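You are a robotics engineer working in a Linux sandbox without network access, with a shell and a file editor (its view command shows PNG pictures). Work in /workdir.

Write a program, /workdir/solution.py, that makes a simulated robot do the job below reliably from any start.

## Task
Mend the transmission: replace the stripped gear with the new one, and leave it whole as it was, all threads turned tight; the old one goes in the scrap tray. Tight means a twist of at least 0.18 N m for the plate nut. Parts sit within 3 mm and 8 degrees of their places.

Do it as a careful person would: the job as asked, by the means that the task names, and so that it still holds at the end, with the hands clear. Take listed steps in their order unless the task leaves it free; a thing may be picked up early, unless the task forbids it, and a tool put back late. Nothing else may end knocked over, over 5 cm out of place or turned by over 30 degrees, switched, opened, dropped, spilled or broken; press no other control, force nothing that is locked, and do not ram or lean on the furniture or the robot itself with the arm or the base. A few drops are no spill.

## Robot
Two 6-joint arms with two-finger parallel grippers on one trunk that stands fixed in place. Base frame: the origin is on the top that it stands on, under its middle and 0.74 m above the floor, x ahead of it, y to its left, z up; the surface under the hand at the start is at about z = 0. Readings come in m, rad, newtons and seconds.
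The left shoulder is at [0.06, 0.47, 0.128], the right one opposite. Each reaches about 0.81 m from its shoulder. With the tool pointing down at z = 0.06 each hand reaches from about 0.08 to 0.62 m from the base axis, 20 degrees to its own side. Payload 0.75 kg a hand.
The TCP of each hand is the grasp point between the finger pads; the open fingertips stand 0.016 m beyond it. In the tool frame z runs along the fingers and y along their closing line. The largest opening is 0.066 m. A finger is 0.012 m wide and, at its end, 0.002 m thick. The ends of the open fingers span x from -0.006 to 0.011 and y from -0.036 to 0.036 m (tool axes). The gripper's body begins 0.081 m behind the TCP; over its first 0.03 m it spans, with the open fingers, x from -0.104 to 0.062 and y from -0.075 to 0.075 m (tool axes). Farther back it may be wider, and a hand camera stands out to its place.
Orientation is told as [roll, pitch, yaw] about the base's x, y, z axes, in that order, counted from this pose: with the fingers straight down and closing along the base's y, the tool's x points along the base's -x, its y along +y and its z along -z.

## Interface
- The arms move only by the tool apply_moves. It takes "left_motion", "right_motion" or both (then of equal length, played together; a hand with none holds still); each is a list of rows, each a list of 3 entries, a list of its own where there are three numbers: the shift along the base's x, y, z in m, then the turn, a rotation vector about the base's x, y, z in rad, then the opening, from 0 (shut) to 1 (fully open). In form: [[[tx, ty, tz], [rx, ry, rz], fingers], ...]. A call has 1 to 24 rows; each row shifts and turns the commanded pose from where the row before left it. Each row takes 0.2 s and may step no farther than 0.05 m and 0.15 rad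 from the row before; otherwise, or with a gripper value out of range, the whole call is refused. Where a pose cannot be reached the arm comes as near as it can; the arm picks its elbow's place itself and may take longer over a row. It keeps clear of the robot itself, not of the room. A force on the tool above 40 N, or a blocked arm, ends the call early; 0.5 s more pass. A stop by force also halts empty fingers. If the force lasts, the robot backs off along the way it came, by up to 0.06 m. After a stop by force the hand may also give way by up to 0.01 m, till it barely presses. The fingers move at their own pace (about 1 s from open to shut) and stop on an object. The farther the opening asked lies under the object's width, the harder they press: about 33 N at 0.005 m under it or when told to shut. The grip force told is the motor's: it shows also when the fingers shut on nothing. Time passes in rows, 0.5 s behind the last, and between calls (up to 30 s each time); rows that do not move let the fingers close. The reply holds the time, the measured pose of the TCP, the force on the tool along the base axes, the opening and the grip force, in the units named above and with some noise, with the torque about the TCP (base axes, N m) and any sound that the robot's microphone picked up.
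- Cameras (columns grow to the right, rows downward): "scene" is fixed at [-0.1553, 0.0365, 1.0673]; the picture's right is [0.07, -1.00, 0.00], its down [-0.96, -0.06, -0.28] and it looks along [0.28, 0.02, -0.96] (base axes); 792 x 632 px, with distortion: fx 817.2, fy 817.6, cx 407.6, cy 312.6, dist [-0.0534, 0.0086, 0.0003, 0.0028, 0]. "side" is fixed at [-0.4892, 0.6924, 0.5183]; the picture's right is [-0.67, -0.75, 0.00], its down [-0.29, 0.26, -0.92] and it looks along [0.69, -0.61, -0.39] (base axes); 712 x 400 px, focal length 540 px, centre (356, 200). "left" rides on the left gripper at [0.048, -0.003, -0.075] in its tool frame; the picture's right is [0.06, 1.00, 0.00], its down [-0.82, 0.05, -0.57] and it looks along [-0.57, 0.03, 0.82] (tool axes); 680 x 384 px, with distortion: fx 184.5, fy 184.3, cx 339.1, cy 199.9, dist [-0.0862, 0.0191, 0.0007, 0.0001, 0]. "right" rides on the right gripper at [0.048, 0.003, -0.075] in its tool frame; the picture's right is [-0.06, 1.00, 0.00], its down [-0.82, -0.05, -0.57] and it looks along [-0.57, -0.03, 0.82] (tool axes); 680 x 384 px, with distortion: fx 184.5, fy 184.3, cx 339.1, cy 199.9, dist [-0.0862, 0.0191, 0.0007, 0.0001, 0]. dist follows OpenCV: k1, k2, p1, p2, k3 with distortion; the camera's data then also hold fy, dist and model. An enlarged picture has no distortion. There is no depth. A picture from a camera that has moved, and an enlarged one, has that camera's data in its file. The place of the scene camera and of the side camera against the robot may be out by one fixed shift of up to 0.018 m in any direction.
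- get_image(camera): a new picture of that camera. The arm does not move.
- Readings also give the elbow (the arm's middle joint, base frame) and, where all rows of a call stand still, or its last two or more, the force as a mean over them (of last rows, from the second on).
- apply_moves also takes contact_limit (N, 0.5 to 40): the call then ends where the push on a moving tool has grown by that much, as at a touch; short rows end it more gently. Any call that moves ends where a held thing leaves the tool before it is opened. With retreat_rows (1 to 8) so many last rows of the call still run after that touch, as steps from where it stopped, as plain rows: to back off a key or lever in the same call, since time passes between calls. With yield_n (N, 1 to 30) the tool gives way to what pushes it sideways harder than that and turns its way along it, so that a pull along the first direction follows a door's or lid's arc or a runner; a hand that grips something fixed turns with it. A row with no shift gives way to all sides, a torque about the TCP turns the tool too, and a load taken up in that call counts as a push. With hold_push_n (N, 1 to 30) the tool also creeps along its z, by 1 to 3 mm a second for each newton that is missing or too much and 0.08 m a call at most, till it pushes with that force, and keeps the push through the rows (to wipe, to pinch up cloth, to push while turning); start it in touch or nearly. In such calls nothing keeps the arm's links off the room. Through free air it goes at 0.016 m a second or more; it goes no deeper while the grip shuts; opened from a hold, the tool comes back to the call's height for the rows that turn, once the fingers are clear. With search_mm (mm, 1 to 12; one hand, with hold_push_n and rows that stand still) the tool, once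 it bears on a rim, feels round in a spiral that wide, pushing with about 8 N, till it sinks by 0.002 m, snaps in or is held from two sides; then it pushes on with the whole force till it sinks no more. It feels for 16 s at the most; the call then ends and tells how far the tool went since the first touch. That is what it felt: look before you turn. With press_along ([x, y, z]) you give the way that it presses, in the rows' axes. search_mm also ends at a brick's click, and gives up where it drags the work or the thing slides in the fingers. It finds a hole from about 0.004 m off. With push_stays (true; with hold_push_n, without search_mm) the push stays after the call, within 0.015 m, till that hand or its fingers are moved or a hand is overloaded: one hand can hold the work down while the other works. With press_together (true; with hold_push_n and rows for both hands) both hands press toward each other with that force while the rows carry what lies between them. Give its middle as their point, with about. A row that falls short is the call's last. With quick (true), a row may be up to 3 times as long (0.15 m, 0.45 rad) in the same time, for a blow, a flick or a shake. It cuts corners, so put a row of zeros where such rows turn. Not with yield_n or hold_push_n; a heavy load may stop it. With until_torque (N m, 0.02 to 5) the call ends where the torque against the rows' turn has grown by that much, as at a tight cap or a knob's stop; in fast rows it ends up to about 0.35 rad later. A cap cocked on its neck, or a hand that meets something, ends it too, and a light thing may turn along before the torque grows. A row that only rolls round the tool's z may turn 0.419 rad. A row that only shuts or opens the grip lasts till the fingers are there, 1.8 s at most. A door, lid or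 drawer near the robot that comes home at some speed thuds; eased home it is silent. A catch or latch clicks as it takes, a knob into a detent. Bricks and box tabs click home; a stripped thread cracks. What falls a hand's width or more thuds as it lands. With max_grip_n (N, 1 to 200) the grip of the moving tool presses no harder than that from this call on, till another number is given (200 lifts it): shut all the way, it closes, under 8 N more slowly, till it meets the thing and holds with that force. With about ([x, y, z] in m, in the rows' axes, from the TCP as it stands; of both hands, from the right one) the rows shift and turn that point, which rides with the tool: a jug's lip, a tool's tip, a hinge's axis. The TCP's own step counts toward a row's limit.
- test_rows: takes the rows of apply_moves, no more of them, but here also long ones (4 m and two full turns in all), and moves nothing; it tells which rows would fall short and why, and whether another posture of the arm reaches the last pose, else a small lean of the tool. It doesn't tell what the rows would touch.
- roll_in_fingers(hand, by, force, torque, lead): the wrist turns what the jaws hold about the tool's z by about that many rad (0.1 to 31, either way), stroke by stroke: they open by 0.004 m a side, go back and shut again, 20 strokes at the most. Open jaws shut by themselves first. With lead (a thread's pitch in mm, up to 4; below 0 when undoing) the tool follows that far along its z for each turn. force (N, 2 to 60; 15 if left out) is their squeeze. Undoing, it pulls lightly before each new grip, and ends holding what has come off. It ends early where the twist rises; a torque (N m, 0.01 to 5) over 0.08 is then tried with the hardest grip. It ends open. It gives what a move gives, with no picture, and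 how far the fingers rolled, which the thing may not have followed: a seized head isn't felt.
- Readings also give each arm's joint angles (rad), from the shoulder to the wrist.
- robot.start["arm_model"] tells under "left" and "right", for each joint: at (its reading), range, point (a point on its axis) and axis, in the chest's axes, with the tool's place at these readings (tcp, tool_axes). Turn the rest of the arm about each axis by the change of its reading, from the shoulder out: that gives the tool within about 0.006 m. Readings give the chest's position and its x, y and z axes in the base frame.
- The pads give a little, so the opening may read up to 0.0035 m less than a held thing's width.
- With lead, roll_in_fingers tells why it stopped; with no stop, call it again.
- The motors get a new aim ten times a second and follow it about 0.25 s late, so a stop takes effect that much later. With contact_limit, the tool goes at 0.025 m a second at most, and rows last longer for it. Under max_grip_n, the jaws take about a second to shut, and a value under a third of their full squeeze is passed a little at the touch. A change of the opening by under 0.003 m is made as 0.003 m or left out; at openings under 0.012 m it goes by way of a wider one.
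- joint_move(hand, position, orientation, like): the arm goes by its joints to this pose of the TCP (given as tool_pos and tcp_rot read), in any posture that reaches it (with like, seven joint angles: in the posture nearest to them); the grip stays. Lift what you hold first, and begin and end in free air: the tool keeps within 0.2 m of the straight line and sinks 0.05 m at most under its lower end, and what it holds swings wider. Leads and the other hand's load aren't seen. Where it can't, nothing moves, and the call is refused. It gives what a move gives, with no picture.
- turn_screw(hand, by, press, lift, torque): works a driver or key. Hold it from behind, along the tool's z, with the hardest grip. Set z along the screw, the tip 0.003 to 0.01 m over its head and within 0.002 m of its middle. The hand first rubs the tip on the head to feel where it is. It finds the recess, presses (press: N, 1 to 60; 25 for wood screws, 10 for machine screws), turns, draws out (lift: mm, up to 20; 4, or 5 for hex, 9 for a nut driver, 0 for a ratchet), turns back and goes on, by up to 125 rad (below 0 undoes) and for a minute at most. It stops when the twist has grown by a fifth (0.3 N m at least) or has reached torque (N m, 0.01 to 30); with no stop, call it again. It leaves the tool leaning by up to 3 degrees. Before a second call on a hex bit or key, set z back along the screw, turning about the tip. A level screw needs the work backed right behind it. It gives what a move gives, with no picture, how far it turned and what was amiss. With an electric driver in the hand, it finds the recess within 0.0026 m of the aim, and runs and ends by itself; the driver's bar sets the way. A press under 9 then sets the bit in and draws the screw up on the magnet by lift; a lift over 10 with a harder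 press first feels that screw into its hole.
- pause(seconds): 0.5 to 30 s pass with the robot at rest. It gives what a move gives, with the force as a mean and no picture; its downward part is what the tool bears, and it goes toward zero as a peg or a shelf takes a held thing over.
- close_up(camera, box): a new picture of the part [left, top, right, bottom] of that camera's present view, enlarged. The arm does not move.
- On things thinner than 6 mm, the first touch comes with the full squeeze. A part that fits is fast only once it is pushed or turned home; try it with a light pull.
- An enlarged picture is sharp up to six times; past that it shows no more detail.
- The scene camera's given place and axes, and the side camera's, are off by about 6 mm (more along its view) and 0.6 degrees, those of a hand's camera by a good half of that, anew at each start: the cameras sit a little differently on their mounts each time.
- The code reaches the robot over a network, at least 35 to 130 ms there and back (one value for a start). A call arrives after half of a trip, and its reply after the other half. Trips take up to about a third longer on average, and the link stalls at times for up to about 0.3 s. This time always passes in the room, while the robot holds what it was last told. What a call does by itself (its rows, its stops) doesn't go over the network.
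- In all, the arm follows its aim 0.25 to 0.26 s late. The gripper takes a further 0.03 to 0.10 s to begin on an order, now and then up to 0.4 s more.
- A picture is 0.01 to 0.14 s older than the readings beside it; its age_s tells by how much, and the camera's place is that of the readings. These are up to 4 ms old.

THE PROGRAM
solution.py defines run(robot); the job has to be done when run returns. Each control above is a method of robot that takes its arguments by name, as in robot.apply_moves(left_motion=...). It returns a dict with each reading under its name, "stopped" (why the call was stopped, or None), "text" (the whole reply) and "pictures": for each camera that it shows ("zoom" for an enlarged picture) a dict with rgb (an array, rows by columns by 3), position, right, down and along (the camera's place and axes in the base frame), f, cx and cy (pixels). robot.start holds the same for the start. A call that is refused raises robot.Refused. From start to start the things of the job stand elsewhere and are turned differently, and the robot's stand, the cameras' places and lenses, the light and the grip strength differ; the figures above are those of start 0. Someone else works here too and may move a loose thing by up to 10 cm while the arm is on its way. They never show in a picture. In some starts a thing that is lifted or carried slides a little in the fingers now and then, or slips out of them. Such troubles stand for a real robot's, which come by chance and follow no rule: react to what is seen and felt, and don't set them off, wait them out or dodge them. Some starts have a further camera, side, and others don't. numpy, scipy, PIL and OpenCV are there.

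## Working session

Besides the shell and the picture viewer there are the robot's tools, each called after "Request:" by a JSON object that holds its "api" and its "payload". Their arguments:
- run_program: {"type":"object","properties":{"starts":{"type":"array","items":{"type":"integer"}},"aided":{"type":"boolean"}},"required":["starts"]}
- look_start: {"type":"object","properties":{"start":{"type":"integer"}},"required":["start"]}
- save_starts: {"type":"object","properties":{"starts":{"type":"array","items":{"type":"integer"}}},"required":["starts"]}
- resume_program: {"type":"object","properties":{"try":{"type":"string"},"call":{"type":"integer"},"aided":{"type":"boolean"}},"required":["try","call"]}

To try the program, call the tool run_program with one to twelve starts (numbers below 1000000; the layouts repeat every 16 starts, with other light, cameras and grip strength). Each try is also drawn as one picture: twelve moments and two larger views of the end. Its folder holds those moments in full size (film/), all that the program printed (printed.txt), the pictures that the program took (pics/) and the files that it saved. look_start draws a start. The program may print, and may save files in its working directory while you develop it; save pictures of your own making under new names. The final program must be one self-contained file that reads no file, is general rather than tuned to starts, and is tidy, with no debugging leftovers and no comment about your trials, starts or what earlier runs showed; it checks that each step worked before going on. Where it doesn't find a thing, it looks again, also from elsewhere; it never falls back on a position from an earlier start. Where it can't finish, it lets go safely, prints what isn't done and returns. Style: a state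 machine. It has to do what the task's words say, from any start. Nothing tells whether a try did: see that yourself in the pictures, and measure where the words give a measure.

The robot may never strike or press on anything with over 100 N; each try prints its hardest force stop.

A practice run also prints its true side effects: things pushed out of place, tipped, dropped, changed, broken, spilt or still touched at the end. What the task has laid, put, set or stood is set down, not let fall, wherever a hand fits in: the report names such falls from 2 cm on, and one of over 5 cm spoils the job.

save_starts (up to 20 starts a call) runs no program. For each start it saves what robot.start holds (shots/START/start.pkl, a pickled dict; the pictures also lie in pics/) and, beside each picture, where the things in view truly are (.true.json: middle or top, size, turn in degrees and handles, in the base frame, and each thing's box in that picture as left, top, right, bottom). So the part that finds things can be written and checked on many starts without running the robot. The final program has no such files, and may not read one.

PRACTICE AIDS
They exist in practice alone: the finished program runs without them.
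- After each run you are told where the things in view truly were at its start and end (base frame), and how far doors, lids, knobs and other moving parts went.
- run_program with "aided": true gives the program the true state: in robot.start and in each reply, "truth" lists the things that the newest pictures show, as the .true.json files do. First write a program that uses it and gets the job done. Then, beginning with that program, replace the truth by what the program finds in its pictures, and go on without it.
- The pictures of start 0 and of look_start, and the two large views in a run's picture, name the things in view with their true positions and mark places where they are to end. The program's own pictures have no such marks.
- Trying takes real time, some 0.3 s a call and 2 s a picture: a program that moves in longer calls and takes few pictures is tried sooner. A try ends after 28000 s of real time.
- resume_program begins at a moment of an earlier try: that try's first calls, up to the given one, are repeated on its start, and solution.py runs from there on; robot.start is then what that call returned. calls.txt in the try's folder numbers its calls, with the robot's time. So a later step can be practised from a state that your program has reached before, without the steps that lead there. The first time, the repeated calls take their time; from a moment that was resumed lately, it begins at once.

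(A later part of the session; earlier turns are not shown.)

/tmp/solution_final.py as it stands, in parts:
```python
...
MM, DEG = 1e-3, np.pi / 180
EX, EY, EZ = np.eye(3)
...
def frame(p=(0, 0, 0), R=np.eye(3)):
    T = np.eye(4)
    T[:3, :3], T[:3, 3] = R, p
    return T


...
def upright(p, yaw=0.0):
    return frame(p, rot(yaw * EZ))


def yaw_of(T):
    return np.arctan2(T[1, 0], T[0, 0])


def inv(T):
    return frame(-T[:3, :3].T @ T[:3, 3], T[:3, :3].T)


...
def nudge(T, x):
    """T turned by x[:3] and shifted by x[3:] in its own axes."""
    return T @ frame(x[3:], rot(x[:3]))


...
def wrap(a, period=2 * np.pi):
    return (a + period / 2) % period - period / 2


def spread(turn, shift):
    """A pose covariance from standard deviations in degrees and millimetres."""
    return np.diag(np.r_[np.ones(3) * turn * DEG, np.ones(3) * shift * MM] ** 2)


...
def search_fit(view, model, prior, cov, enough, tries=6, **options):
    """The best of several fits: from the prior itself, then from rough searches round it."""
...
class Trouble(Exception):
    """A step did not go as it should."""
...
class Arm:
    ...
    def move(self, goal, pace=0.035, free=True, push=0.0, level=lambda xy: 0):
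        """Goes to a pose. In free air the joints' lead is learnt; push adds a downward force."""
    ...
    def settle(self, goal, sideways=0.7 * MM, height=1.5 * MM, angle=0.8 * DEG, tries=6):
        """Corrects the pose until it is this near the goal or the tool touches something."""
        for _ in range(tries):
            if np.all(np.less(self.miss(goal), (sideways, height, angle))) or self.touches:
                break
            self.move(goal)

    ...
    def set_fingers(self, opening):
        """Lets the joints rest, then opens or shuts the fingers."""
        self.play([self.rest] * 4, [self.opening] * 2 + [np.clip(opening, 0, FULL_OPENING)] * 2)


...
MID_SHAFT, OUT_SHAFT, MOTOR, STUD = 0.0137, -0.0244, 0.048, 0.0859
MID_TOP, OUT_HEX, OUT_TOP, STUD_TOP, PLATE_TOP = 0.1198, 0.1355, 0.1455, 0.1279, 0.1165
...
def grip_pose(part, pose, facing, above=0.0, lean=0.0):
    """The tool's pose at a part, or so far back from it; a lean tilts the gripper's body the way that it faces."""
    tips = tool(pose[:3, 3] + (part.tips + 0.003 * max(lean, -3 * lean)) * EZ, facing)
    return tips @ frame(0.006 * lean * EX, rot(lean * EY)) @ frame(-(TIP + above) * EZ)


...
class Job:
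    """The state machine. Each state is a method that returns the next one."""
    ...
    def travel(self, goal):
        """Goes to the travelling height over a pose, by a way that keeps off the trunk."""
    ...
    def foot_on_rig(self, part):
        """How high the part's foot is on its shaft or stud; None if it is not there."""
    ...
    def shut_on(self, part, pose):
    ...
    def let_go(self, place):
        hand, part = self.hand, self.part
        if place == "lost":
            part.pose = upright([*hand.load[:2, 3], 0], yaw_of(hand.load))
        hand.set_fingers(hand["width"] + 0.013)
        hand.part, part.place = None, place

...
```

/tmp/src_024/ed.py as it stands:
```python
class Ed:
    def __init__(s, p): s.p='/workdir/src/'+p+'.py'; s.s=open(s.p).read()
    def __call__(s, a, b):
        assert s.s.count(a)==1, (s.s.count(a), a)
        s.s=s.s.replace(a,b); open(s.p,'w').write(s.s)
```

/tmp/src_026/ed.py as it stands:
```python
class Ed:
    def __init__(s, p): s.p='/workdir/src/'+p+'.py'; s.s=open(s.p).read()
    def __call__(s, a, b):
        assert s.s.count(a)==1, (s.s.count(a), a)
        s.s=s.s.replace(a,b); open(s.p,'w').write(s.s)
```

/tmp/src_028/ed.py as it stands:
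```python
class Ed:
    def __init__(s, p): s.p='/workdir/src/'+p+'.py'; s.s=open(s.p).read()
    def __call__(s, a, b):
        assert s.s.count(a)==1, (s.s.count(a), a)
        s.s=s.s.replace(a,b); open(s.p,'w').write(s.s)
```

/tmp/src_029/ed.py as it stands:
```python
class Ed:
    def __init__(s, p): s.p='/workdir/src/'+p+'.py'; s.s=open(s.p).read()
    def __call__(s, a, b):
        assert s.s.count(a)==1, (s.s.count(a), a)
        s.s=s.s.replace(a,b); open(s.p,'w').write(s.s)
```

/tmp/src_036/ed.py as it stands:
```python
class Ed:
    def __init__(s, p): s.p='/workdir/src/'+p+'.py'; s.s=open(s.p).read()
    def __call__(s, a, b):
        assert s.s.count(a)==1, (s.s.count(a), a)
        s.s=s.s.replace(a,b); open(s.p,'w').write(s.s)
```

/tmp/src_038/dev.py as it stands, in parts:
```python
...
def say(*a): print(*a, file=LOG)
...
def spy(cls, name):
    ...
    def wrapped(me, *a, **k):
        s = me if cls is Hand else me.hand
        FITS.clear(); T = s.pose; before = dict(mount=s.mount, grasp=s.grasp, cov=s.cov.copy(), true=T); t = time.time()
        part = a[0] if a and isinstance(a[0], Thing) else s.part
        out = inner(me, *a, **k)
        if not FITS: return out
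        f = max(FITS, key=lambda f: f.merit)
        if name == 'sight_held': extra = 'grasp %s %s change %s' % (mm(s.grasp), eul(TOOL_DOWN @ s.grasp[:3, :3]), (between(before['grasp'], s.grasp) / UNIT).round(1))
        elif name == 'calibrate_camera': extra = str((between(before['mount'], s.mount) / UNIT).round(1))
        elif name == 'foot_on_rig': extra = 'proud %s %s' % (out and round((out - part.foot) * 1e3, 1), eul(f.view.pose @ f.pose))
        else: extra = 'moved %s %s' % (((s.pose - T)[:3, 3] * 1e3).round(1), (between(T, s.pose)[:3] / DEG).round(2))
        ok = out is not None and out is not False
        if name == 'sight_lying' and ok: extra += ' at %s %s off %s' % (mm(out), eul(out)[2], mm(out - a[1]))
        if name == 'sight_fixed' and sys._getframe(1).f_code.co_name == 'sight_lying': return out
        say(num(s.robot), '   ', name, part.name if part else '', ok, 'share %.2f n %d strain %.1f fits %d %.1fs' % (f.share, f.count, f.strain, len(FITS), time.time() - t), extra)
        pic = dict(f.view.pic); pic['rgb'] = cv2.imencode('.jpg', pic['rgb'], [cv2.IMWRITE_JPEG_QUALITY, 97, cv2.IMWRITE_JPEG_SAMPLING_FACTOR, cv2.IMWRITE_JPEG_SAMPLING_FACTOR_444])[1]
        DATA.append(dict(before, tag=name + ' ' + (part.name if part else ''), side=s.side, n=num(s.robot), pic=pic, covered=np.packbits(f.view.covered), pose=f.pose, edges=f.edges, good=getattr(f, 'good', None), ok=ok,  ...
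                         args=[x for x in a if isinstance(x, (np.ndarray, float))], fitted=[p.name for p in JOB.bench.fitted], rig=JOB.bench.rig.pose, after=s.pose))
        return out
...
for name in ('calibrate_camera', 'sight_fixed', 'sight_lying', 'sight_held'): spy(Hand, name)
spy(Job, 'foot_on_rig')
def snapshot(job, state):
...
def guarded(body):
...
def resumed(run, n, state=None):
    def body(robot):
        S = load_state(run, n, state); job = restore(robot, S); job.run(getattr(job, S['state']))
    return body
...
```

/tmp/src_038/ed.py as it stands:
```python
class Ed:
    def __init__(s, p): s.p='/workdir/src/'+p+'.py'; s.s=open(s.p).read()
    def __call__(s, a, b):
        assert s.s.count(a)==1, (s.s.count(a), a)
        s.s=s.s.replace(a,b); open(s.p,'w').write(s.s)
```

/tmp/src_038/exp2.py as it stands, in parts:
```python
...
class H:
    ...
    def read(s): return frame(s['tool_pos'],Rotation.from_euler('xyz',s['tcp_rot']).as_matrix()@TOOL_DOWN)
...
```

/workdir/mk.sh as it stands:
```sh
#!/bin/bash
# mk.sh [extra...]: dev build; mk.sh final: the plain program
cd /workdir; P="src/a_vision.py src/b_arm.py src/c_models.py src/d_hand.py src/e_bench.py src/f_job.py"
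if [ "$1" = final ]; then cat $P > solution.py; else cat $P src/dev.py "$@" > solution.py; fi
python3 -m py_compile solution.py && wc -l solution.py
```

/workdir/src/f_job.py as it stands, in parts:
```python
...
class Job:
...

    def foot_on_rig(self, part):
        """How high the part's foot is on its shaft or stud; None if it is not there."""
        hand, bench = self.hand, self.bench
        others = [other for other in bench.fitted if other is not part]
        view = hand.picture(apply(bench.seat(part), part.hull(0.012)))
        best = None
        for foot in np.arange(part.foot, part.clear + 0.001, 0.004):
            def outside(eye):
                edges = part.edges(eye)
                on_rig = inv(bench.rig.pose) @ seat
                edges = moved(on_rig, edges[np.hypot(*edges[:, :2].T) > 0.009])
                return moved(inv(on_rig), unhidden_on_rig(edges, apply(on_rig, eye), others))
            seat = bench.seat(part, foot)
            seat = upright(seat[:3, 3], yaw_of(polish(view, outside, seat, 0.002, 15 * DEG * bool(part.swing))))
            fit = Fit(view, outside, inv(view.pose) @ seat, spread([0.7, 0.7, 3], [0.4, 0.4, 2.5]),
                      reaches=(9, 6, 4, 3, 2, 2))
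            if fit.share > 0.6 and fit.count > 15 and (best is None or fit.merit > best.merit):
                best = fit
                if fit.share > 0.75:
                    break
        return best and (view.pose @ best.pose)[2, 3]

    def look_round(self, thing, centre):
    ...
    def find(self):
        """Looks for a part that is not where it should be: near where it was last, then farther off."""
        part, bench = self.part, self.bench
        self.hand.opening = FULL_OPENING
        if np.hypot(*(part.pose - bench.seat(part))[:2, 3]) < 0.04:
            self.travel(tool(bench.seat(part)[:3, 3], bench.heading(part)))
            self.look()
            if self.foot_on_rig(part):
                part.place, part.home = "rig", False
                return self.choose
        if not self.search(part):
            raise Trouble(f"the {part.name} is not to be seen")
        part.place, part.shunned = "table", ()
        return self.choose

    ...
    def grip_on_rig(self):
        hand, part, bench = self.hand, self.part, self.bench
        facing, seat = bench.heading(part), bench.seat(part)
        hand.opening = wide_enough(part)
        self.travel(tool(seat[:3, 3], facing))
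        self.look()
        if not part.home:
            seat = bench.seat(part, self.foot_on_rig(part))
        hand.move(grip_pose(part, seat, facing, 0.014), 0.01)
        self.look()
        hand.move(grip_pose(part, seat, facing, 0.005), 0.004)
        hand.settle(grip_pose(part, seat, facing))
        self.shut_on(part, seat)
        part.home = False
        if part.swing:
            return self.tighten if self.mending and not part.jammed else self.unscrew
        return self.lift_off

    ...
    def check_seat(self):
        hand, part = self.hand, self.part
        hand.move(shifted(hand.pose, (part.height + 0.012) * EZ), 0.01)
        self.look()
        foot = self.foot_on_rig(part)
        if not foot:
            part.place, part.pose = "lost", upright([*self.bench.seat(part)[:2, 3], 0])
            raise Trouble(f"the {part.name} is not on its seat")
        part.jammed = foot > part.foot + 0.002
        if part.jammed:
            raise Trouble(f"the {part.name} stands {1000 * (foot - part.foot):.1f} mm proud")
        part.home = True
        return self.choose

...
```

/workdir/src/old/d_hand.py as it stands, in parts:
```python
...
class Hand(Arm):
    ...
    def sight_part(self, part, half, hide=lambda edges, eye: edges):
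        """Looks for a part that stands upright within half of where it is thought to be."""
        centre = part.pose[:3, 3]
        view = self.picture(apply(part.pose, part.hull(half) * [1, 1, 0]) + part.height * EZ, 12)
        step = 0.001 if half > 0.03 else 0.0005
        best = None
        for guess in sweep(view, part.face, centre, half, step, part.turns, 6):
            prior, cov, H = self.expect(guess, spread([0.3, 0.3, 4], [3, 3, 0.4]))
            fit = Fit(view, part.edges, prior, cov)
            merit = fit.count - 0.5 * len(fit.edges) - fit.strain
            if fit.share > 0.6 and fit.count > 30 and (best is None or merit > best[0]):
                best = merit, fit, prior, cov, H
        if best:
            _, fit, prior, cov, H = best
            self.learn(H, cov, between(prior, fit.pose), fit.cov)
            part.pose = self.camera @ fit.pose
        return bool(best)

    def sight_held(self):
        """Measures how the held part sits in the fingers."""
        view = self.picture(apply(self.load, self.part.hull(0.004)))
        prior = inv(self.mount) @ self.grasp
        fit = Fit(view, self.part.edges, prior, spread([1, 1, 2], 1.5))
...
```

View /tmp/s.png

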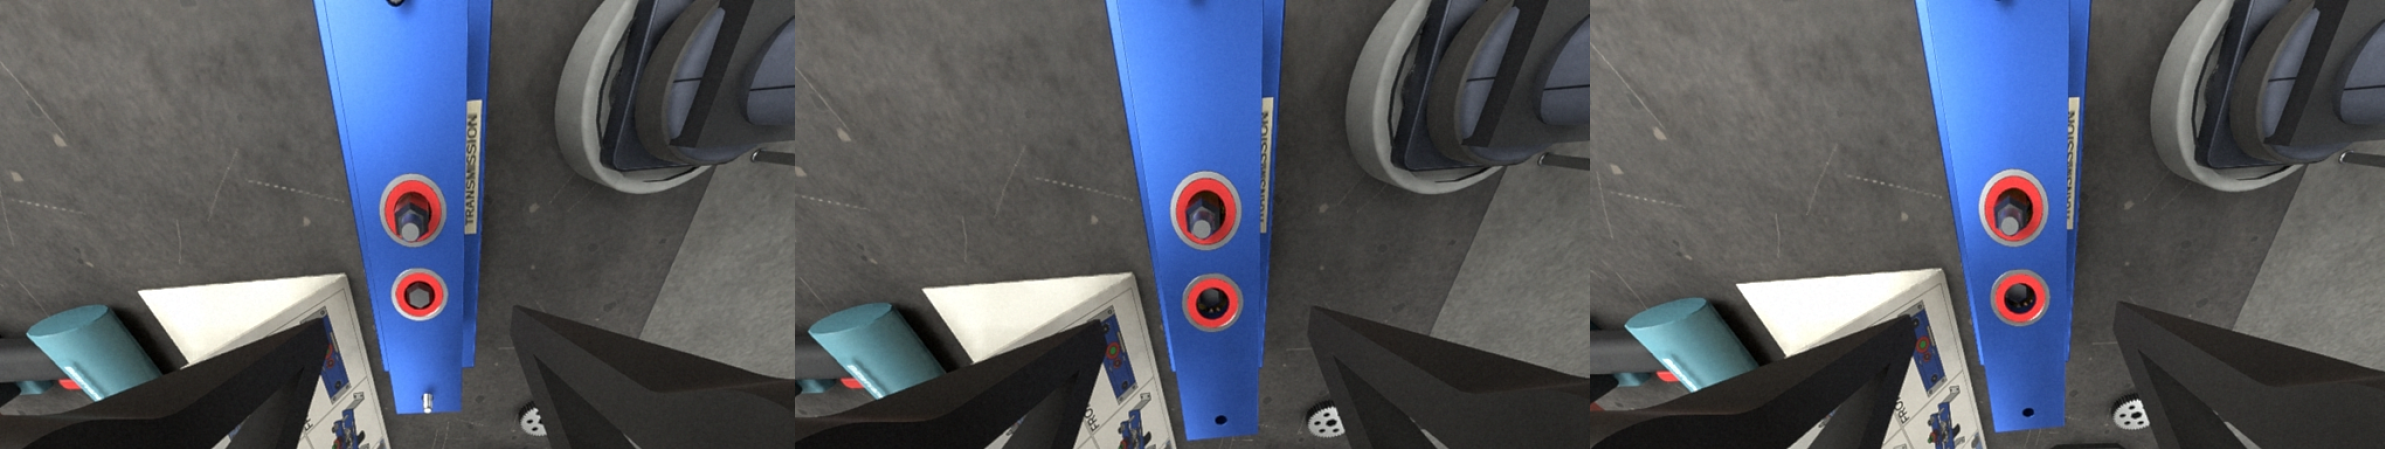

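```bash
cd /workdir && cp -r src /tmp/src_041 && cat > /tmp/e.py <<'EOF'
exec(open('/workdir/src/ed.py').read())
rep=Ed('f_job')
rep('''    def foot_on_rig(self, part):
        """How high the part's foot is on its shaft or stud; None if it is not there."""
''','''    def pose_on_rig(self, part):
        """The part's pose on its shaft or stud, at whatever height; None if it is not there."""
''')
rep('''        return best and (view.pose @ best.pose)[2, 3]
''','''        if best:
            return bench.seat(part, (view.pose @ best.pose)[2, 3])
        if part.name == "plate":
            # It may lie aslant, on top of a stud or a shaft.
            perch = inv(view.pose) @ bench.seat(part, STUD_TOP - 0.004)
            fit = search_fit(view, part.edges, perch, spread([6, 3, 8], [4, 3, 7]), 0.8, 16)
            if fit.share > 0.6:
                return view.pose @ fit.pose
        return None
''')
rep('''            if self.foot_on_rig(part):
''','''            if self.pose_on_rig(part) is not None:
''')
rep('''        if not part.home:
            seat = bench.seat(part, self.foot_on_rig(part))
''','''        found = None if part.home else self.pose_on_rig(part)
        if found is not None:
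            facing, seat = facing + wrap(yaw_of(found) - yaw_of(seat)), found
''')
rep('''        foot = self.foot_on_rig(part)
        if not foot:
''','''        found = self.pose_on_rig(part)
        if found is None:
''')
rep('''        part.jammed = foot > part.foot + 0.002
        if part.jammed:
            raise Trouble(f"the {part.name} stands {1000 * (foot - part.foot):.1f} mm proud")
''','''        proud = found[2, 3] - part.foot
        part.jammed = proud > 0.002
        if part.jammed:
            raise Trouble(f"the {part.name} stands {proud / MM:.1f} mm proud")
''')
EOF
python3 /tmp/e.py && sed -i "s/elif name == 'foot_on_rig': extra = 'proud %s %s' % (out and round((out - part.foot) \* 1e3, 1), eul(f.view.pose @ f.pose))/elif name == 'pose_on_rig': extra = 'proud %s %s %s' % (None if out is None else round((out[2, 3] - part.foot) * 1e3, 1), eul(f.view.pose @ f.pose), mm(f.view.pose @ f.pose - me.bench.seat(part)))/; s/spy(Job, 'foot_on_rig')/spy(Job, 'pose_on_rig')/" src/dev.py && sed -i 's/foot_on_rig/(?:foot|pose)_on_rig/' src/stats.py && grep -n on_rig src/stats.py | cut -c1-200; grep -n '=====.*plate' runs/038_start180/log.txt | head -5
cat > src/exp11.py <<'EOF'
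DROPS = [(0.8, 0, 0.8), (-0.8, 0, 1.2), (0, 0, -1.5), (1.2, 0, -3), (-3, 0, 7), (5, 0, -12), (0, 2, 0), (4, 0, 0)]
_cg = Job.check_grasp
def check_grasp(job):
    nxt = _cg(job)
    if not DROPS: return nxt
    x, y, yaw = DROPS.pop(0); hand, part = job.hand, job.part; job.troubles = 0
    pose = nudge(job.bench.seat(part, part.clear + 0.003), np.r_[0, 0, yaw * DEG, x * MM, y * MM, 0])
    goal = pose @ inv(hand.grasp)
    job.travel(goal); hand.move(goal, 0.01); hand.settle(goal)
    say('DROP', x, y, yaw); hand.set_fingers(0.06); hand.set_fingers(0.06); job.let_go('lost')
    raise Trouble('probe drop %s' % ((x, y, yaw),))
Job.check_grasp = check_grasp
STOP = lambda job, name: job.troubles > 3 or (name == 'choose' and job.bench.parts['plate'].put_aside)
EOF
```

```text
19:        elif '(?:foot|pose)_on_rig' in l and cur['state']=='check_seat': proud.append(re.search(r'proud (\S+)',l).group(1))
260:===== 239 grip_on_rig plate
270:===== 248 lift_off plate
276:===== 253 check_grasp plate
278:===== 254 park plate
291:===== 267 choose plate
```

```bash
cd /workdir && sed -i "s/'(?:foot|pose)_on_rig' in l/('foot_on_rig' in l or 'pose_on_rig' in l)/" src/stats.py && echo "run = guarded(resumed('038_start180', 253, 'check_grasp'))" >> src/exp11.py && grep -n "^def load_state" -A3 src/dev.py | head -3 && ./mk.sh src/exp11.py
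```

```text
98:def load_state(run, n, state=None):
99-    pics, states = pickle.load(open('/workdir/runs/%s/states.pkl' % run, 'rb'))
100-    S = [S for S in map(pickle.loads, states) if S['n'] == n and state in (None, S['state'])][0]; S['pics'] = pics
1865 solution.py
```

Request:
{"api": "resume_program", "payload": {"try": "038_start180", "call": 252}}

```text
start 180: the program ran to its end; ended at 429 s after 69 calls; force stops 0; side effects: none; picture: runs/042_start180/film.png
truly, at the start (base frame, m): new gear middle [0.075, 0.309, 0.006], turned 80.0 degrees; brass pinion middle [0.14, 0.074, 0.094], turned -90.0 degrees; output gear middle [0.14, 0.036, 0.09], turned -90.0 degrees; bearing plate middle [0.14, 0.06, 0.112], turned -90.0 degrees; output pulley middle [0.14, 0.036, 0.126], turned -90.0 degrees; plate nut middle [0.14, 0.146, 0.127], turned -90.0 degrees; plate nut middle [0.14, -0.026, 0.127], turned -90.0 degrees; shaft keeper middle [0.14, 0.036, 0.144], turned -90.0 degrees; stripped gear middle [0.14, 0.074, 0.076], turned -90.0 degrees; scrap tray top [0.225, -0.22, 0.004], turned -90.0 degrees; leaflet middle [0.298, 0.283, 0.133], turned -88.0 degrees; scrap tray middle [0.225, -0.22, 0.013], turned -90.0 degrees; pine blank middle [0.4, -0.24, 0.01], turned 91.0 degrees; cordless driver middle [0.533, 0.187, 0.028], turned 90.0 degrees; wood screw middle [0.57, -0.09, 0.076], turned to 0.0 degrees (shut 0.0, open 3240.0); pine blank middle [0.4, -0.35, 0.01], turned 83.0 degrees
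truly, at the end (base frame, m): lower sleeve middle [0.14, 0.036, 0.077], turned -90.0 degrees; new gear middle [0.075, 0.309, 0.006], turned 80.0 degrees; brass pinion middle [0.14, 0.074, 0.094], turned -90.0 degrees; output gear middle [0.14, 0.036, 0.09], turned -90.0 degrees; gear spacer middle [0.14, 0.036, 0.102], turned -90.0 degrees; bearing plate middle [0.049, -0.218, 0.005], turned -92.0 degrees; output pulley middle [-0.031, -0.256, 0.009], turned -132.0 degrees; plate nut middle [-0.025, 0.28, 0.01], turned -167.0 degrees; plate nut middle [-0.031, -0.196, 0.01], turned 50.0 degrees; shaft keeper middle [0.117, -0.268, 0.008], turned -92.0 degrees; stripped gear middle [0.14, 0.074, 0.076], turned -90.0 degrees; scrap tray top [0.225, -0.22, 0.004], turned -90.0 degrees; scrap tray middle [0.225, -0.22, 0.013], turned -90.0 degrees; leaflet middle [0.298, 0.283, 0.133], turned -88.0 degrees; pine blank middle [0.4, -0.24, 0.01], turned 91.0 degrees; pine blank middle [0.4, -0.35, 0.01], turned 83.0 degrees
truly, parts that move: wood screw turns from 0 (shut) to 3240 (open) degrees: 0 at the start, 0 to 0 on the way, 0 at the end
check_grasp: probe drop (0.8, 0, 0.8)
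check_grasp: probe drop (-0.8, 0, 1.2)
check_grasp: the right arm cannot reach [0.141 0.061 0.163]
calls 322 real 91 s
```

```bash
cd /workdir && grep -E 'DROP|!!!!!|pose_on_rig|sight_held|===== [0-9]+ (park|shed|pick_up)' runs/042_start180/log.txt | cut -c1-170
```

```text
254     sight_held plate True share 0.90 n 182 strain 0.3 fits 1 1.2s grasp [-1.3 -0.1 17.2] [  0.7  -0.1 -90. ] change [ 0.3  0.1  0.   0.1 -0.1  0.1]
DROP 0.8 0 0.8
!!!!! 265 check_grasp probe drop (0.8, 0, 0.8)
269     pose_on_rig plate True share 0.86 n 192 strain 1.9 fits 1 0.7s proud 0.6 [-0.1 -0.3  1.5] [-0.5 -0.1  0.6]
272     pose_on_rig plate True share 0.90 n 197 strain 0.7 fits 1 0.8s proud 0.3 [ 0.  -0.1  1.4] [-0.3 -0.   0.3]
283     sight_held plate True share 0.90 n 200 strain 0.2 fits 1 1.0s grasp [-0.1 -0.  18.3] [  0.1   0.2 -90.1] change [ 0.2  0.2 -0.1  0.   0.  -0.3]
DROP -0.8 0 1.2
!!!!! 291 check_grasp probe drop (-0.8, 0, 1.2)
295     pose_on_rig plate True share 0.89 n 214 strain 3.8 fits 12 3.2s proud 10.0 [6.7 3.7 0.7] [ 1.5  0.7 10. ]
298     pose_on_rig plate True share 0.88 n 213 strain 3.7 fits 12 3.1s proud 10.2 [6.6 3.8 0.8] [ 1.1  0.5 10.2]
309     sight_held plate True share 0.99 n 157 strain 0.2 fits 1 0.9s grasp [ 0.1  0.2 14.5] [  6.7   3.8 -90.2] change [ 0.  -0.1 -0.1 -0.2 -0.1  0.3]
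!!!!! 311 check_grasp the right arm cannot reach [0.141 0.061 0.163]
===== 311 park plate
316     sight_held plate True share 0.99 n 155 strain 0.1 fits 1 0.9s grasp [ 0.1  0.2 14.6] [  6.6   4.  -90.2] change [-0.1  0.1  0.1 -0.  -0.  -0.1]
```

```bash
cd /workdir && cat > src/exp11.py <<'EOF'
DROPS = [(0, 0, -1.5), (1.2, 0, -3), (0.8, 0, -1.2), (-3, 0, 7), (0, 2, 0), (5, 0, -12), (4, 0, 0)]
_cg, _ch = Job.check_grasp, Job.choose
def check_grasp(job):
    nxt = _cg(job)
    if not DROPS or -job.hand.grasp[2, 2] < np.cos(2 * DEG): return nxt
    x, y, yaw = DROPS.pop(0); hand, part = job.hand, job.part; job.troubles = 0
    pose = nudge(job.bench.seat(part, part.clear + 0.003), np.r_[0, 0, yaw * DEG, x * MM, y * MM, 0])
    goal = pose @ inv(hand.grasp)
    job.travel(goal); hand.move(goal, 0.01); hand.settle(goal)
    say('DROP', x, y, yaw); hand.set_fingers(0.06); hand.set_fingers(0.06); job.let_go('lost')
    raise Trouble('probe drop %s' % ((x, y, yaw),))
def choose(job):
    if job.bench.parts['plate'].put_aside:
        if not DROPS: raise SystemExit
        return job.pick_up
    return _ch(job)
Job.check_grasp, Job.choose = check_grasp, choose
STOP = lambda job, name: job.troubles > 3
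run = guarded(resumed('038_start180', 253, 'check_grasp'))
EOF
./mk.sh src/exp11.py
```

```text
1870 solution.py
```

Request:
{"api": "resume_program", "payload": {"try": "038_start180", "call": 252}}

```text
start 180: the program ran to its end; ended at 704 s after 344 calls; force stops 0; side effects: none; picture: runs/043_start180/film.png
truly, at the start (base frame, m): new gear middle [0.075, 0.309, 0.006], turned 80.0 degrees; brass pinion middle [0.14, 0.074, 0.094], turned -90.0 degrees; output gear middle [0.14, 0.036, 0.09], turned -90.0 degrees; bearing plate middle [0.14, 0.06, 0.112], turned -90.0 degrees; output pulley middle [0.14, 0.036, 0.126], turned -90.0 degrees; plate nut middle [0.14, 0.146, 0.127], turned -90.0 degrees; plate nut middle [0.14, -0.026, 0.127], turned -90.0 degrees; shaft keeper middle [0.14, 0.036, 0.144], turned -90.0 degrees; stripped gear middle [0.14, 0.074, 0.076], turned -90.0 degrees; scrap tray top [0.225, -0.22, 0.004], turned -90.0 degrees; leaflet middle [0.298, 0.283, 0.133], turned -88.0 degrees; scrap tray middle [0.225, -0.22, 0.013], turned -90.0 degrees; pine blank middle [0.4, -0.24, 0.01], turned 91.0 degrees; cordless driver middle [0.533, 0.187, 0.028], turned 90.0 degrees; wood screw middle [0.57, -0.09, 0.076], turned to 0.0 degrees (shut 0.0, open 3240.0); pine blank middle [0.4, -0.35, 0.01], turned 83.0 degrees
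truly, at the end (base frame, m): lower sleeve middle [0.14, 0.036, 0.077], turned -90.0 degrees; new gear middle [0.075, 0.309, 0.006], turned 80.0 degrees; brass pinion middle [0.14, 0.074, 0.094], turned -90.0 degrees; output gear middle [0.14, 0.036, 0.09], turned -90.0 degrees; gear spacer middle [0.14, 0.036, 0.102], turned -90.0 degrees; bearing plate middle [0.155, 0.054, 0.123], turned -127.0 degrees; output pulley middle [-0.031, -0.256, 0.009], turned -132.0 degrees; plate nut middle [-0.025, 0.28, 0.01], turned -167.0 degrees; plate nut middle [-0.031, -0.196, 0.01], turned 50.0 degrees; shaft keeper middle [0.117, -0.268, 0.008], turned -92.0 degrees; stripped gear middle [0.14, 0.074, 0.076], turned -90.0 degrees; scrap tray top [0.225, -0.22, 0.004], turned -90.0 degrees; leaflet middle [0.298, 0.283, 0.133], turned -88.0 degrees; scrap tray middle [0.225, -0.22, 0.013], turned -90.0 degrees; pine blank middle [0.4, -0.24, 0.01], turned 91.0 degrees; cordless driver middle [0.533, 0.187, 0.028], turned 90.0 degrees
truly, parts that move: wood screw turns from 0 (shut) to 3240 (open) degrees: 0 at the start, 0 to 0 on the way, 0 at the end
check_grasp: probe drop (0, 0, -1.5)
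check_grasp: probe drop (1.2, 0, -3)
check_grasp: probe drop (0.8, 0, -1.2)
grip_on_rig: the fingers read 0.0000 m on the plate
check_grasp: probe drop (-3, 0, 7)
grip_on_rig: the fingers read 0.0000 m on the plate
check_grasp: probe drop (0, 2, 0)
check_grasp: probe drop (5, 0, -12)
find: the plate is not to be seen
find: the plate is not to be seen
find: the plate is not to be seen
calls 597 real 461 s
```

```bash
cd /workdir && grep -E 'DROP|!!!!!|pose_on_rig|===== [0-9]+ (park|shed|pick_up)' runs/043_start180/log.txt | cut -c1-150
```

```text
DROP 0 0 -1.5
!!!!! 261 check_grasp probe drop (0, 0, -1.5)
265     pose_on_rig plate True share 0.71 n 157 strain 32.4 fits 10 2.4s proud 10.5 [-3.8  0.   2.2] [ 0.5  0.2 10.5]
268     pose_on_rig plate True share 0.71 n 158 strain 27.9 fits 10 2.8s proud 10.8 [-3.5  0.1  2.2] [ 0.5  0.  10.8]
===== 279 park plate
===== 291 pick_up plate
DROP 1.2 0 -3
!!!!! 310 check_grasp probe drop (1.2, 0, -3)
314     pose_on_rig plate True share 0.82 n 196 strain 0.6 fits 12 2.6s proud 20.1 [-0.   0.2 -2.4] [ 1.   0.  20.1]
317     pose_on_rig plate True share 0.83 n 197 strain 0.5 fits 12 2.9s proud 20.0 [ 0.   0.  -2.4] [ 0.7 -0.3 20. ]
DROP 0.8 0 -1.2
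!!!!! 341 check_grasp probe drop (0.8, 0, -1.2)
345     pose_on_rig plate True share 0.80 n 190 strain 59.9 fits 27 3.9s proud 21.3 [ -1.2 -23.1   4.1] [ 0.  -1.  21.3]
348     pose_on_rig plate True share 0.80 n 190 strain 58.2 fits 27 4.6s proud 20.3 [ -0.9 -22.8   4.1] [-0.4  0.1 20.3]
!!!!! 353 grip_on_rig the fingers read 0.0000 m on the plate
357     pose_on_rig plate True share 0.86 n 193 strain 1.8 fits 1 0.8s proud 0.6 [0.1 0.  1.4] [ 0.4 -0.3  0.6]
360     pose_on_rig plate True share 0.91 n 200 strain 0.2 fits 1 0.8s proud 0.2 [0.1 0.  1.4] [ 0.1 -0.1  0.2]
DROP -3 0 7
!!!!! 378 check_grasp probe drop (-3, 0, 7)
382     pose_on_rig plate True share 0.88 n 210 strain 56.4 fits 12 2.2s proud 18.9 [ -3.3 -21.9  10.8] [-3.5  0.1 18.9]
385     pose_on_rig plate True share 0.80 n 192 strain 53.1 fits 19 3.2s proud 16.0 [ -4.  -21.3  10.8] [-2.1 -0.5 16. ]
!!!!! 391 grip_on_rig the fingers read 0.0000 m on the plate
395     pose_on_rig plate True share 0.88 n 190 strain 17.7 fits 12 1.9s proud 14.4 [-6.9 -8.9 17.5] [-5.9 -1.5 14.4]
398     pose_on_rig plate True share 0.88 n 212 strain 18.0 fits 12 2.3s proud 12.6 [-7.3 -9.5 17.1] [-3.8 -1.5 12.6]
===== 408 park plate
===== 421 pick_up plate
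DROP 0 2 0
!!!!! 440 check_grasp probe drop (0, 2, 0)
444     pose_on_rig plate True share 0.52 n 118 strain 2.9 fits 10 2.0s proud 15.0 [-1.  -0.1  0.9] [ 0.3  0.2 19.4]
447     pose_on_rig plate True share 0.90 n 216 strain 1.5 fits 12 2.1s proud 16.4 [-7.2  0.1  1.7] [-0.6 -0.6 16.4]
===== 459 park plate
===== 472 pick_up plate
DROP 5 0 -12
!!!!! 491 check_grasp probe drop (5, 0, -12)
495     pose_on_rig plate False share 0.29 n 66 strain 1.6 fits 27 3.5s proud None [0.4 0.1 1.4] [ 0.2  0.4 20.2]
!!!!! 527 find the plate is not to be seen
530     pose_on_rig plate False share 0.32 n 73 strain 1.1 fits 27 3.5s proud None [0.6 0.1 1.8] [-0.1 -0.2 19.1]
!!!!! 562 find the plate is not to be seen
565     pose_on_rig plate False share 0.34 n 76 strain 6.0 fits 27 3.9s proud None [ 0.4 -0.2  1.5] [-0.9 -0.3 26.7]
!!!!! 597 find the plate is not to be seen
```

```bash
cd /workdir && cat > /tmp/e.py <<'EOF'
exec(open('/workdir/src/ed.py').read())
rep=Ed('f_job')
rep('''        if part.name == "plate":
            # It may lie aslant, on top of a stud or a shaft.
            perch = inv(view.pose) @ bench.seat(part, STUD_TOP - 0.004)
            fit = search_fit(view, part.edges, perch, spread([6, 3, 8], [4, 3, 7]), 0.8, 16)
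            if fit.share > 0.6:
                return view.pose @ fit.pose
        return None
''','''        return self.perch_of(part, view) if part.name == "plate" else None

    def perch_of(self, plate, view):
        """The pose of the plate where it hangs aslant on the output shaft; None if it does not."""
        for swivel in np.radians([0, -25, 25, -50, 50]):
            perch = self.bench.rig.pose @ upright([0, OUT_SHAFT, STUD_TOP - 0.004], swivel) @ frame(-OUT_SHAFT * EY)
            fit = search_fit(view, plate.edges, inv(view.pose) @ perch, spread([6, 8, 10], [4, 3, 7]), 0.8, 16)
            if fit.share > 0.7 and fit.count > 60:
                return view.pose @ fit.pose
        return None
''')
rep('''        hand.settle(grip_pose(part, seat, facing))
        self.shut_on(part, seat)
''','''        droop = part.half[0] * abs(seat[2, 0])
        hand.settle(grip_pose(part, seat, facing, -droop))
        self.shut_on(part, seat)
''')
EOF
python3 /tmp/e.py && sed -i 's/^DROPS = .*/DROPS = [(0.8, 0, -1.2), (-3, 0, 7), (5, 0, -12), (-2, 0, 3), (2, 1, -5), (4, 0, 0), (-3, -10, 0), (-5, -25, 0)]/' src/exp11.py && ./mk.sh src/exp11.py
```

```text
1874 solution.py
```

Request:
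{"api": "resume_program", "payload": {"try": "038_start180", "call": 252}}

```text
start 180: the program ran to its end; ended at 431 s after 69 calls; force stops 0; side effects: gearbox cover is still touched; picture: runs/044_start180/film.png
truly, at the start (base frame, m): new gear middle [0.075, 0.309, 0.006], turned 80.0 degrees; brass pinion middle [0.14, 0.074, 0.094], turned -90.0 degrees; output gear middle [0.14, 0.036, 0.09], turned -90.0 degrees; bearing plate middle [0.14, 0.06, 0.112], turned -90.0 degrees; output pulley middle [0.14, 0.036, 0.126], turned -90.0 degrees; plate nut middle [0.14, 0.146, 0.127], turned -90.0 degrees; plate nut middle [0.14, -0.026, 0.127], turned -90.0 degrees; shaft keeper middle [0.14, 0.036, 0.144], turned -90.0 degrees; stripped gear middle [0.14, 0.074, 0.076], turned -90.0 degrees; scrap tray top [0.225, -0.22, 0.004], turned -90.0 degrees; leaflet middle [0.298, 0.283, 0.133], turned -88.0 degrees; scrap tray middle [0.225, -0.22, 0.013], turned -90.0 degrees; pine blank middle [0.4, -0.24, 0.01], turned 91.0 degrees; cordless driver middle [0.533, 0.187, 0.028], turned 90.0 degrees; wood screw middle [0.57, -0.09, 0.076], turned to 0.0 degrees (shut 0.0, open 3240.0); pine blank middle [0.4, -0.35, 0.01], turned 83.0 degrees
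truly, at the end (base frame, m): new gear middle [0.075, 0.309, 0.006], turned 80.0 degrees; brass pinion middle [0.14, 0.074, 0.094], turned -90.0 degrees; output gear middle [0.14, 0.036, 0.09], turned -90.0 degrees; gear spacer middle [0.14, 0.036, 0.102], turned -90.0 degrees; bearing plate middle [0.048, -0.216, 0.02], turned -92.0 degrees; output pulley middle [-0.031, -0.256, 0.009], turned -132.0 degrees; plate nut middle [-0.025, 0.28, 0.01], turned -167.0 degrees; plate nut middle [-0.031, -0.196, 0.01], turned 50.0 degrees; shaft keeper middle [0.117, -0.268, 0.008], turned -92.0 degrees; stripped gear middle [0.14, 0.074, 0.076], turned -90.0 degrees; scrap tray top [0.225, -0.22, 0.004], turned -90.0 degrees; scrap tray middle [0.225, -0.22, 0.013], turned -90.0 degrees; leaflet middle [0.298, 0.283, 0.133], turned -88.0 degrees; pine blank middle [0.4, -0.24, 0.01], turned 91.0 degrees; pine blank middle [0.4, -0.35, 0.01], turned 83.0 degrees
truly, parts that move: wood screw turns from 0 (shut) to 3240 (open) degrees: 0 at the start, 0 to 0 on the way, 0 at the end
check_grasp: probe drop (0.8, 0, -1.2)
check_grasp: probe drop (-3, 0, 7)
park: the place for the plate is not free
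park: the place for the plate is not free
park: the place for the plate is not free
calls 322 real 87 s
```

```bash
cd /workdir && grep -E 'DROP|!!!!!|pose_on_rig|sight_held|===== [0-9]+ (park|shed|pick_up)' runs/044_start180/log.txt | grep -v 'probe drop' | cut -c1-130
```

```text
254     sight_held plate True share 0.90 n 182 strain 0.2 fits 1 1.0s grasp [-1.3 -0.1 17.2] [  0.7  -0.1 -90. ] change [ 0.3  0.1
DROP 0.8 0 -1.2
265     pose_on_rig plate True share 0.91 n 200 strain 0.8 fits 1 0.7s proud 0.2 [0.2 0.1 1.4] [0.3 0.1 0.2]
268     pose_on_rig plate True share 0.86 n 189 strain 0.2 fits 1 0.7s proud 0.3 [0.  0.  1.4] [0.2 0.1 0.3]
279     sight_held plate True share 0.91 n 202 strain 0.4 fits 1 0.8s grasp [ 0.  -0.  18.3] [  0.2   0.1 -90.1] change [ 0.1  0.1
DROP -3 0 7
290     pose_on_rig plate True share 0.84 n 201 strain 11.8 fits 12 2.0s proud 19.5 [ -5.  -23.5  14.1] [-4.2 -0.8 19.5]
293     pose_on_rig plate True share 0.85 n 203 strain 11.6 fits 12 2.4s proud 19.2 [ -5.  -23.6  13.8] [-4.1 -0.4 19.2]
303     sight_held plate True share 0.84 n 184 strain 55.8 fits 1 0.8s grasp [-0.4 -2.7  8.7] [ -1. -24. -90.] change [ 3.9 -0.4 -
===== 303 park plate
309     sight_held plate True share 0.89 n 188 strain 0.4 fits 1 1.1s grasp [-0.5 -2.9  8.8] [ -0.8 -24.2 -90. ] change [ 0.2 -0.3
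!!!!! 310 park the place for the plate is not free
===== 311 park plate
315     sight_held plate True share 0.91 n 191 strain 5.6 fits 1 0.8s grasp [-0.7 -3.   8.9] [ -0.7 -25.8 -89.9] change [ 0.1 -1.6
!!!!! 316 park the place for the plate is not free
===== 317 park plate
321     sight_held plate True share 0.89 n 182 strain 1.1 fits 1 0.9s grasp [-0.5 -3.   8.7] [ -0.9 -26.5 -89.8] change [-0.1 -0.7
!!!!! 322 park the place for the plate is not free
```

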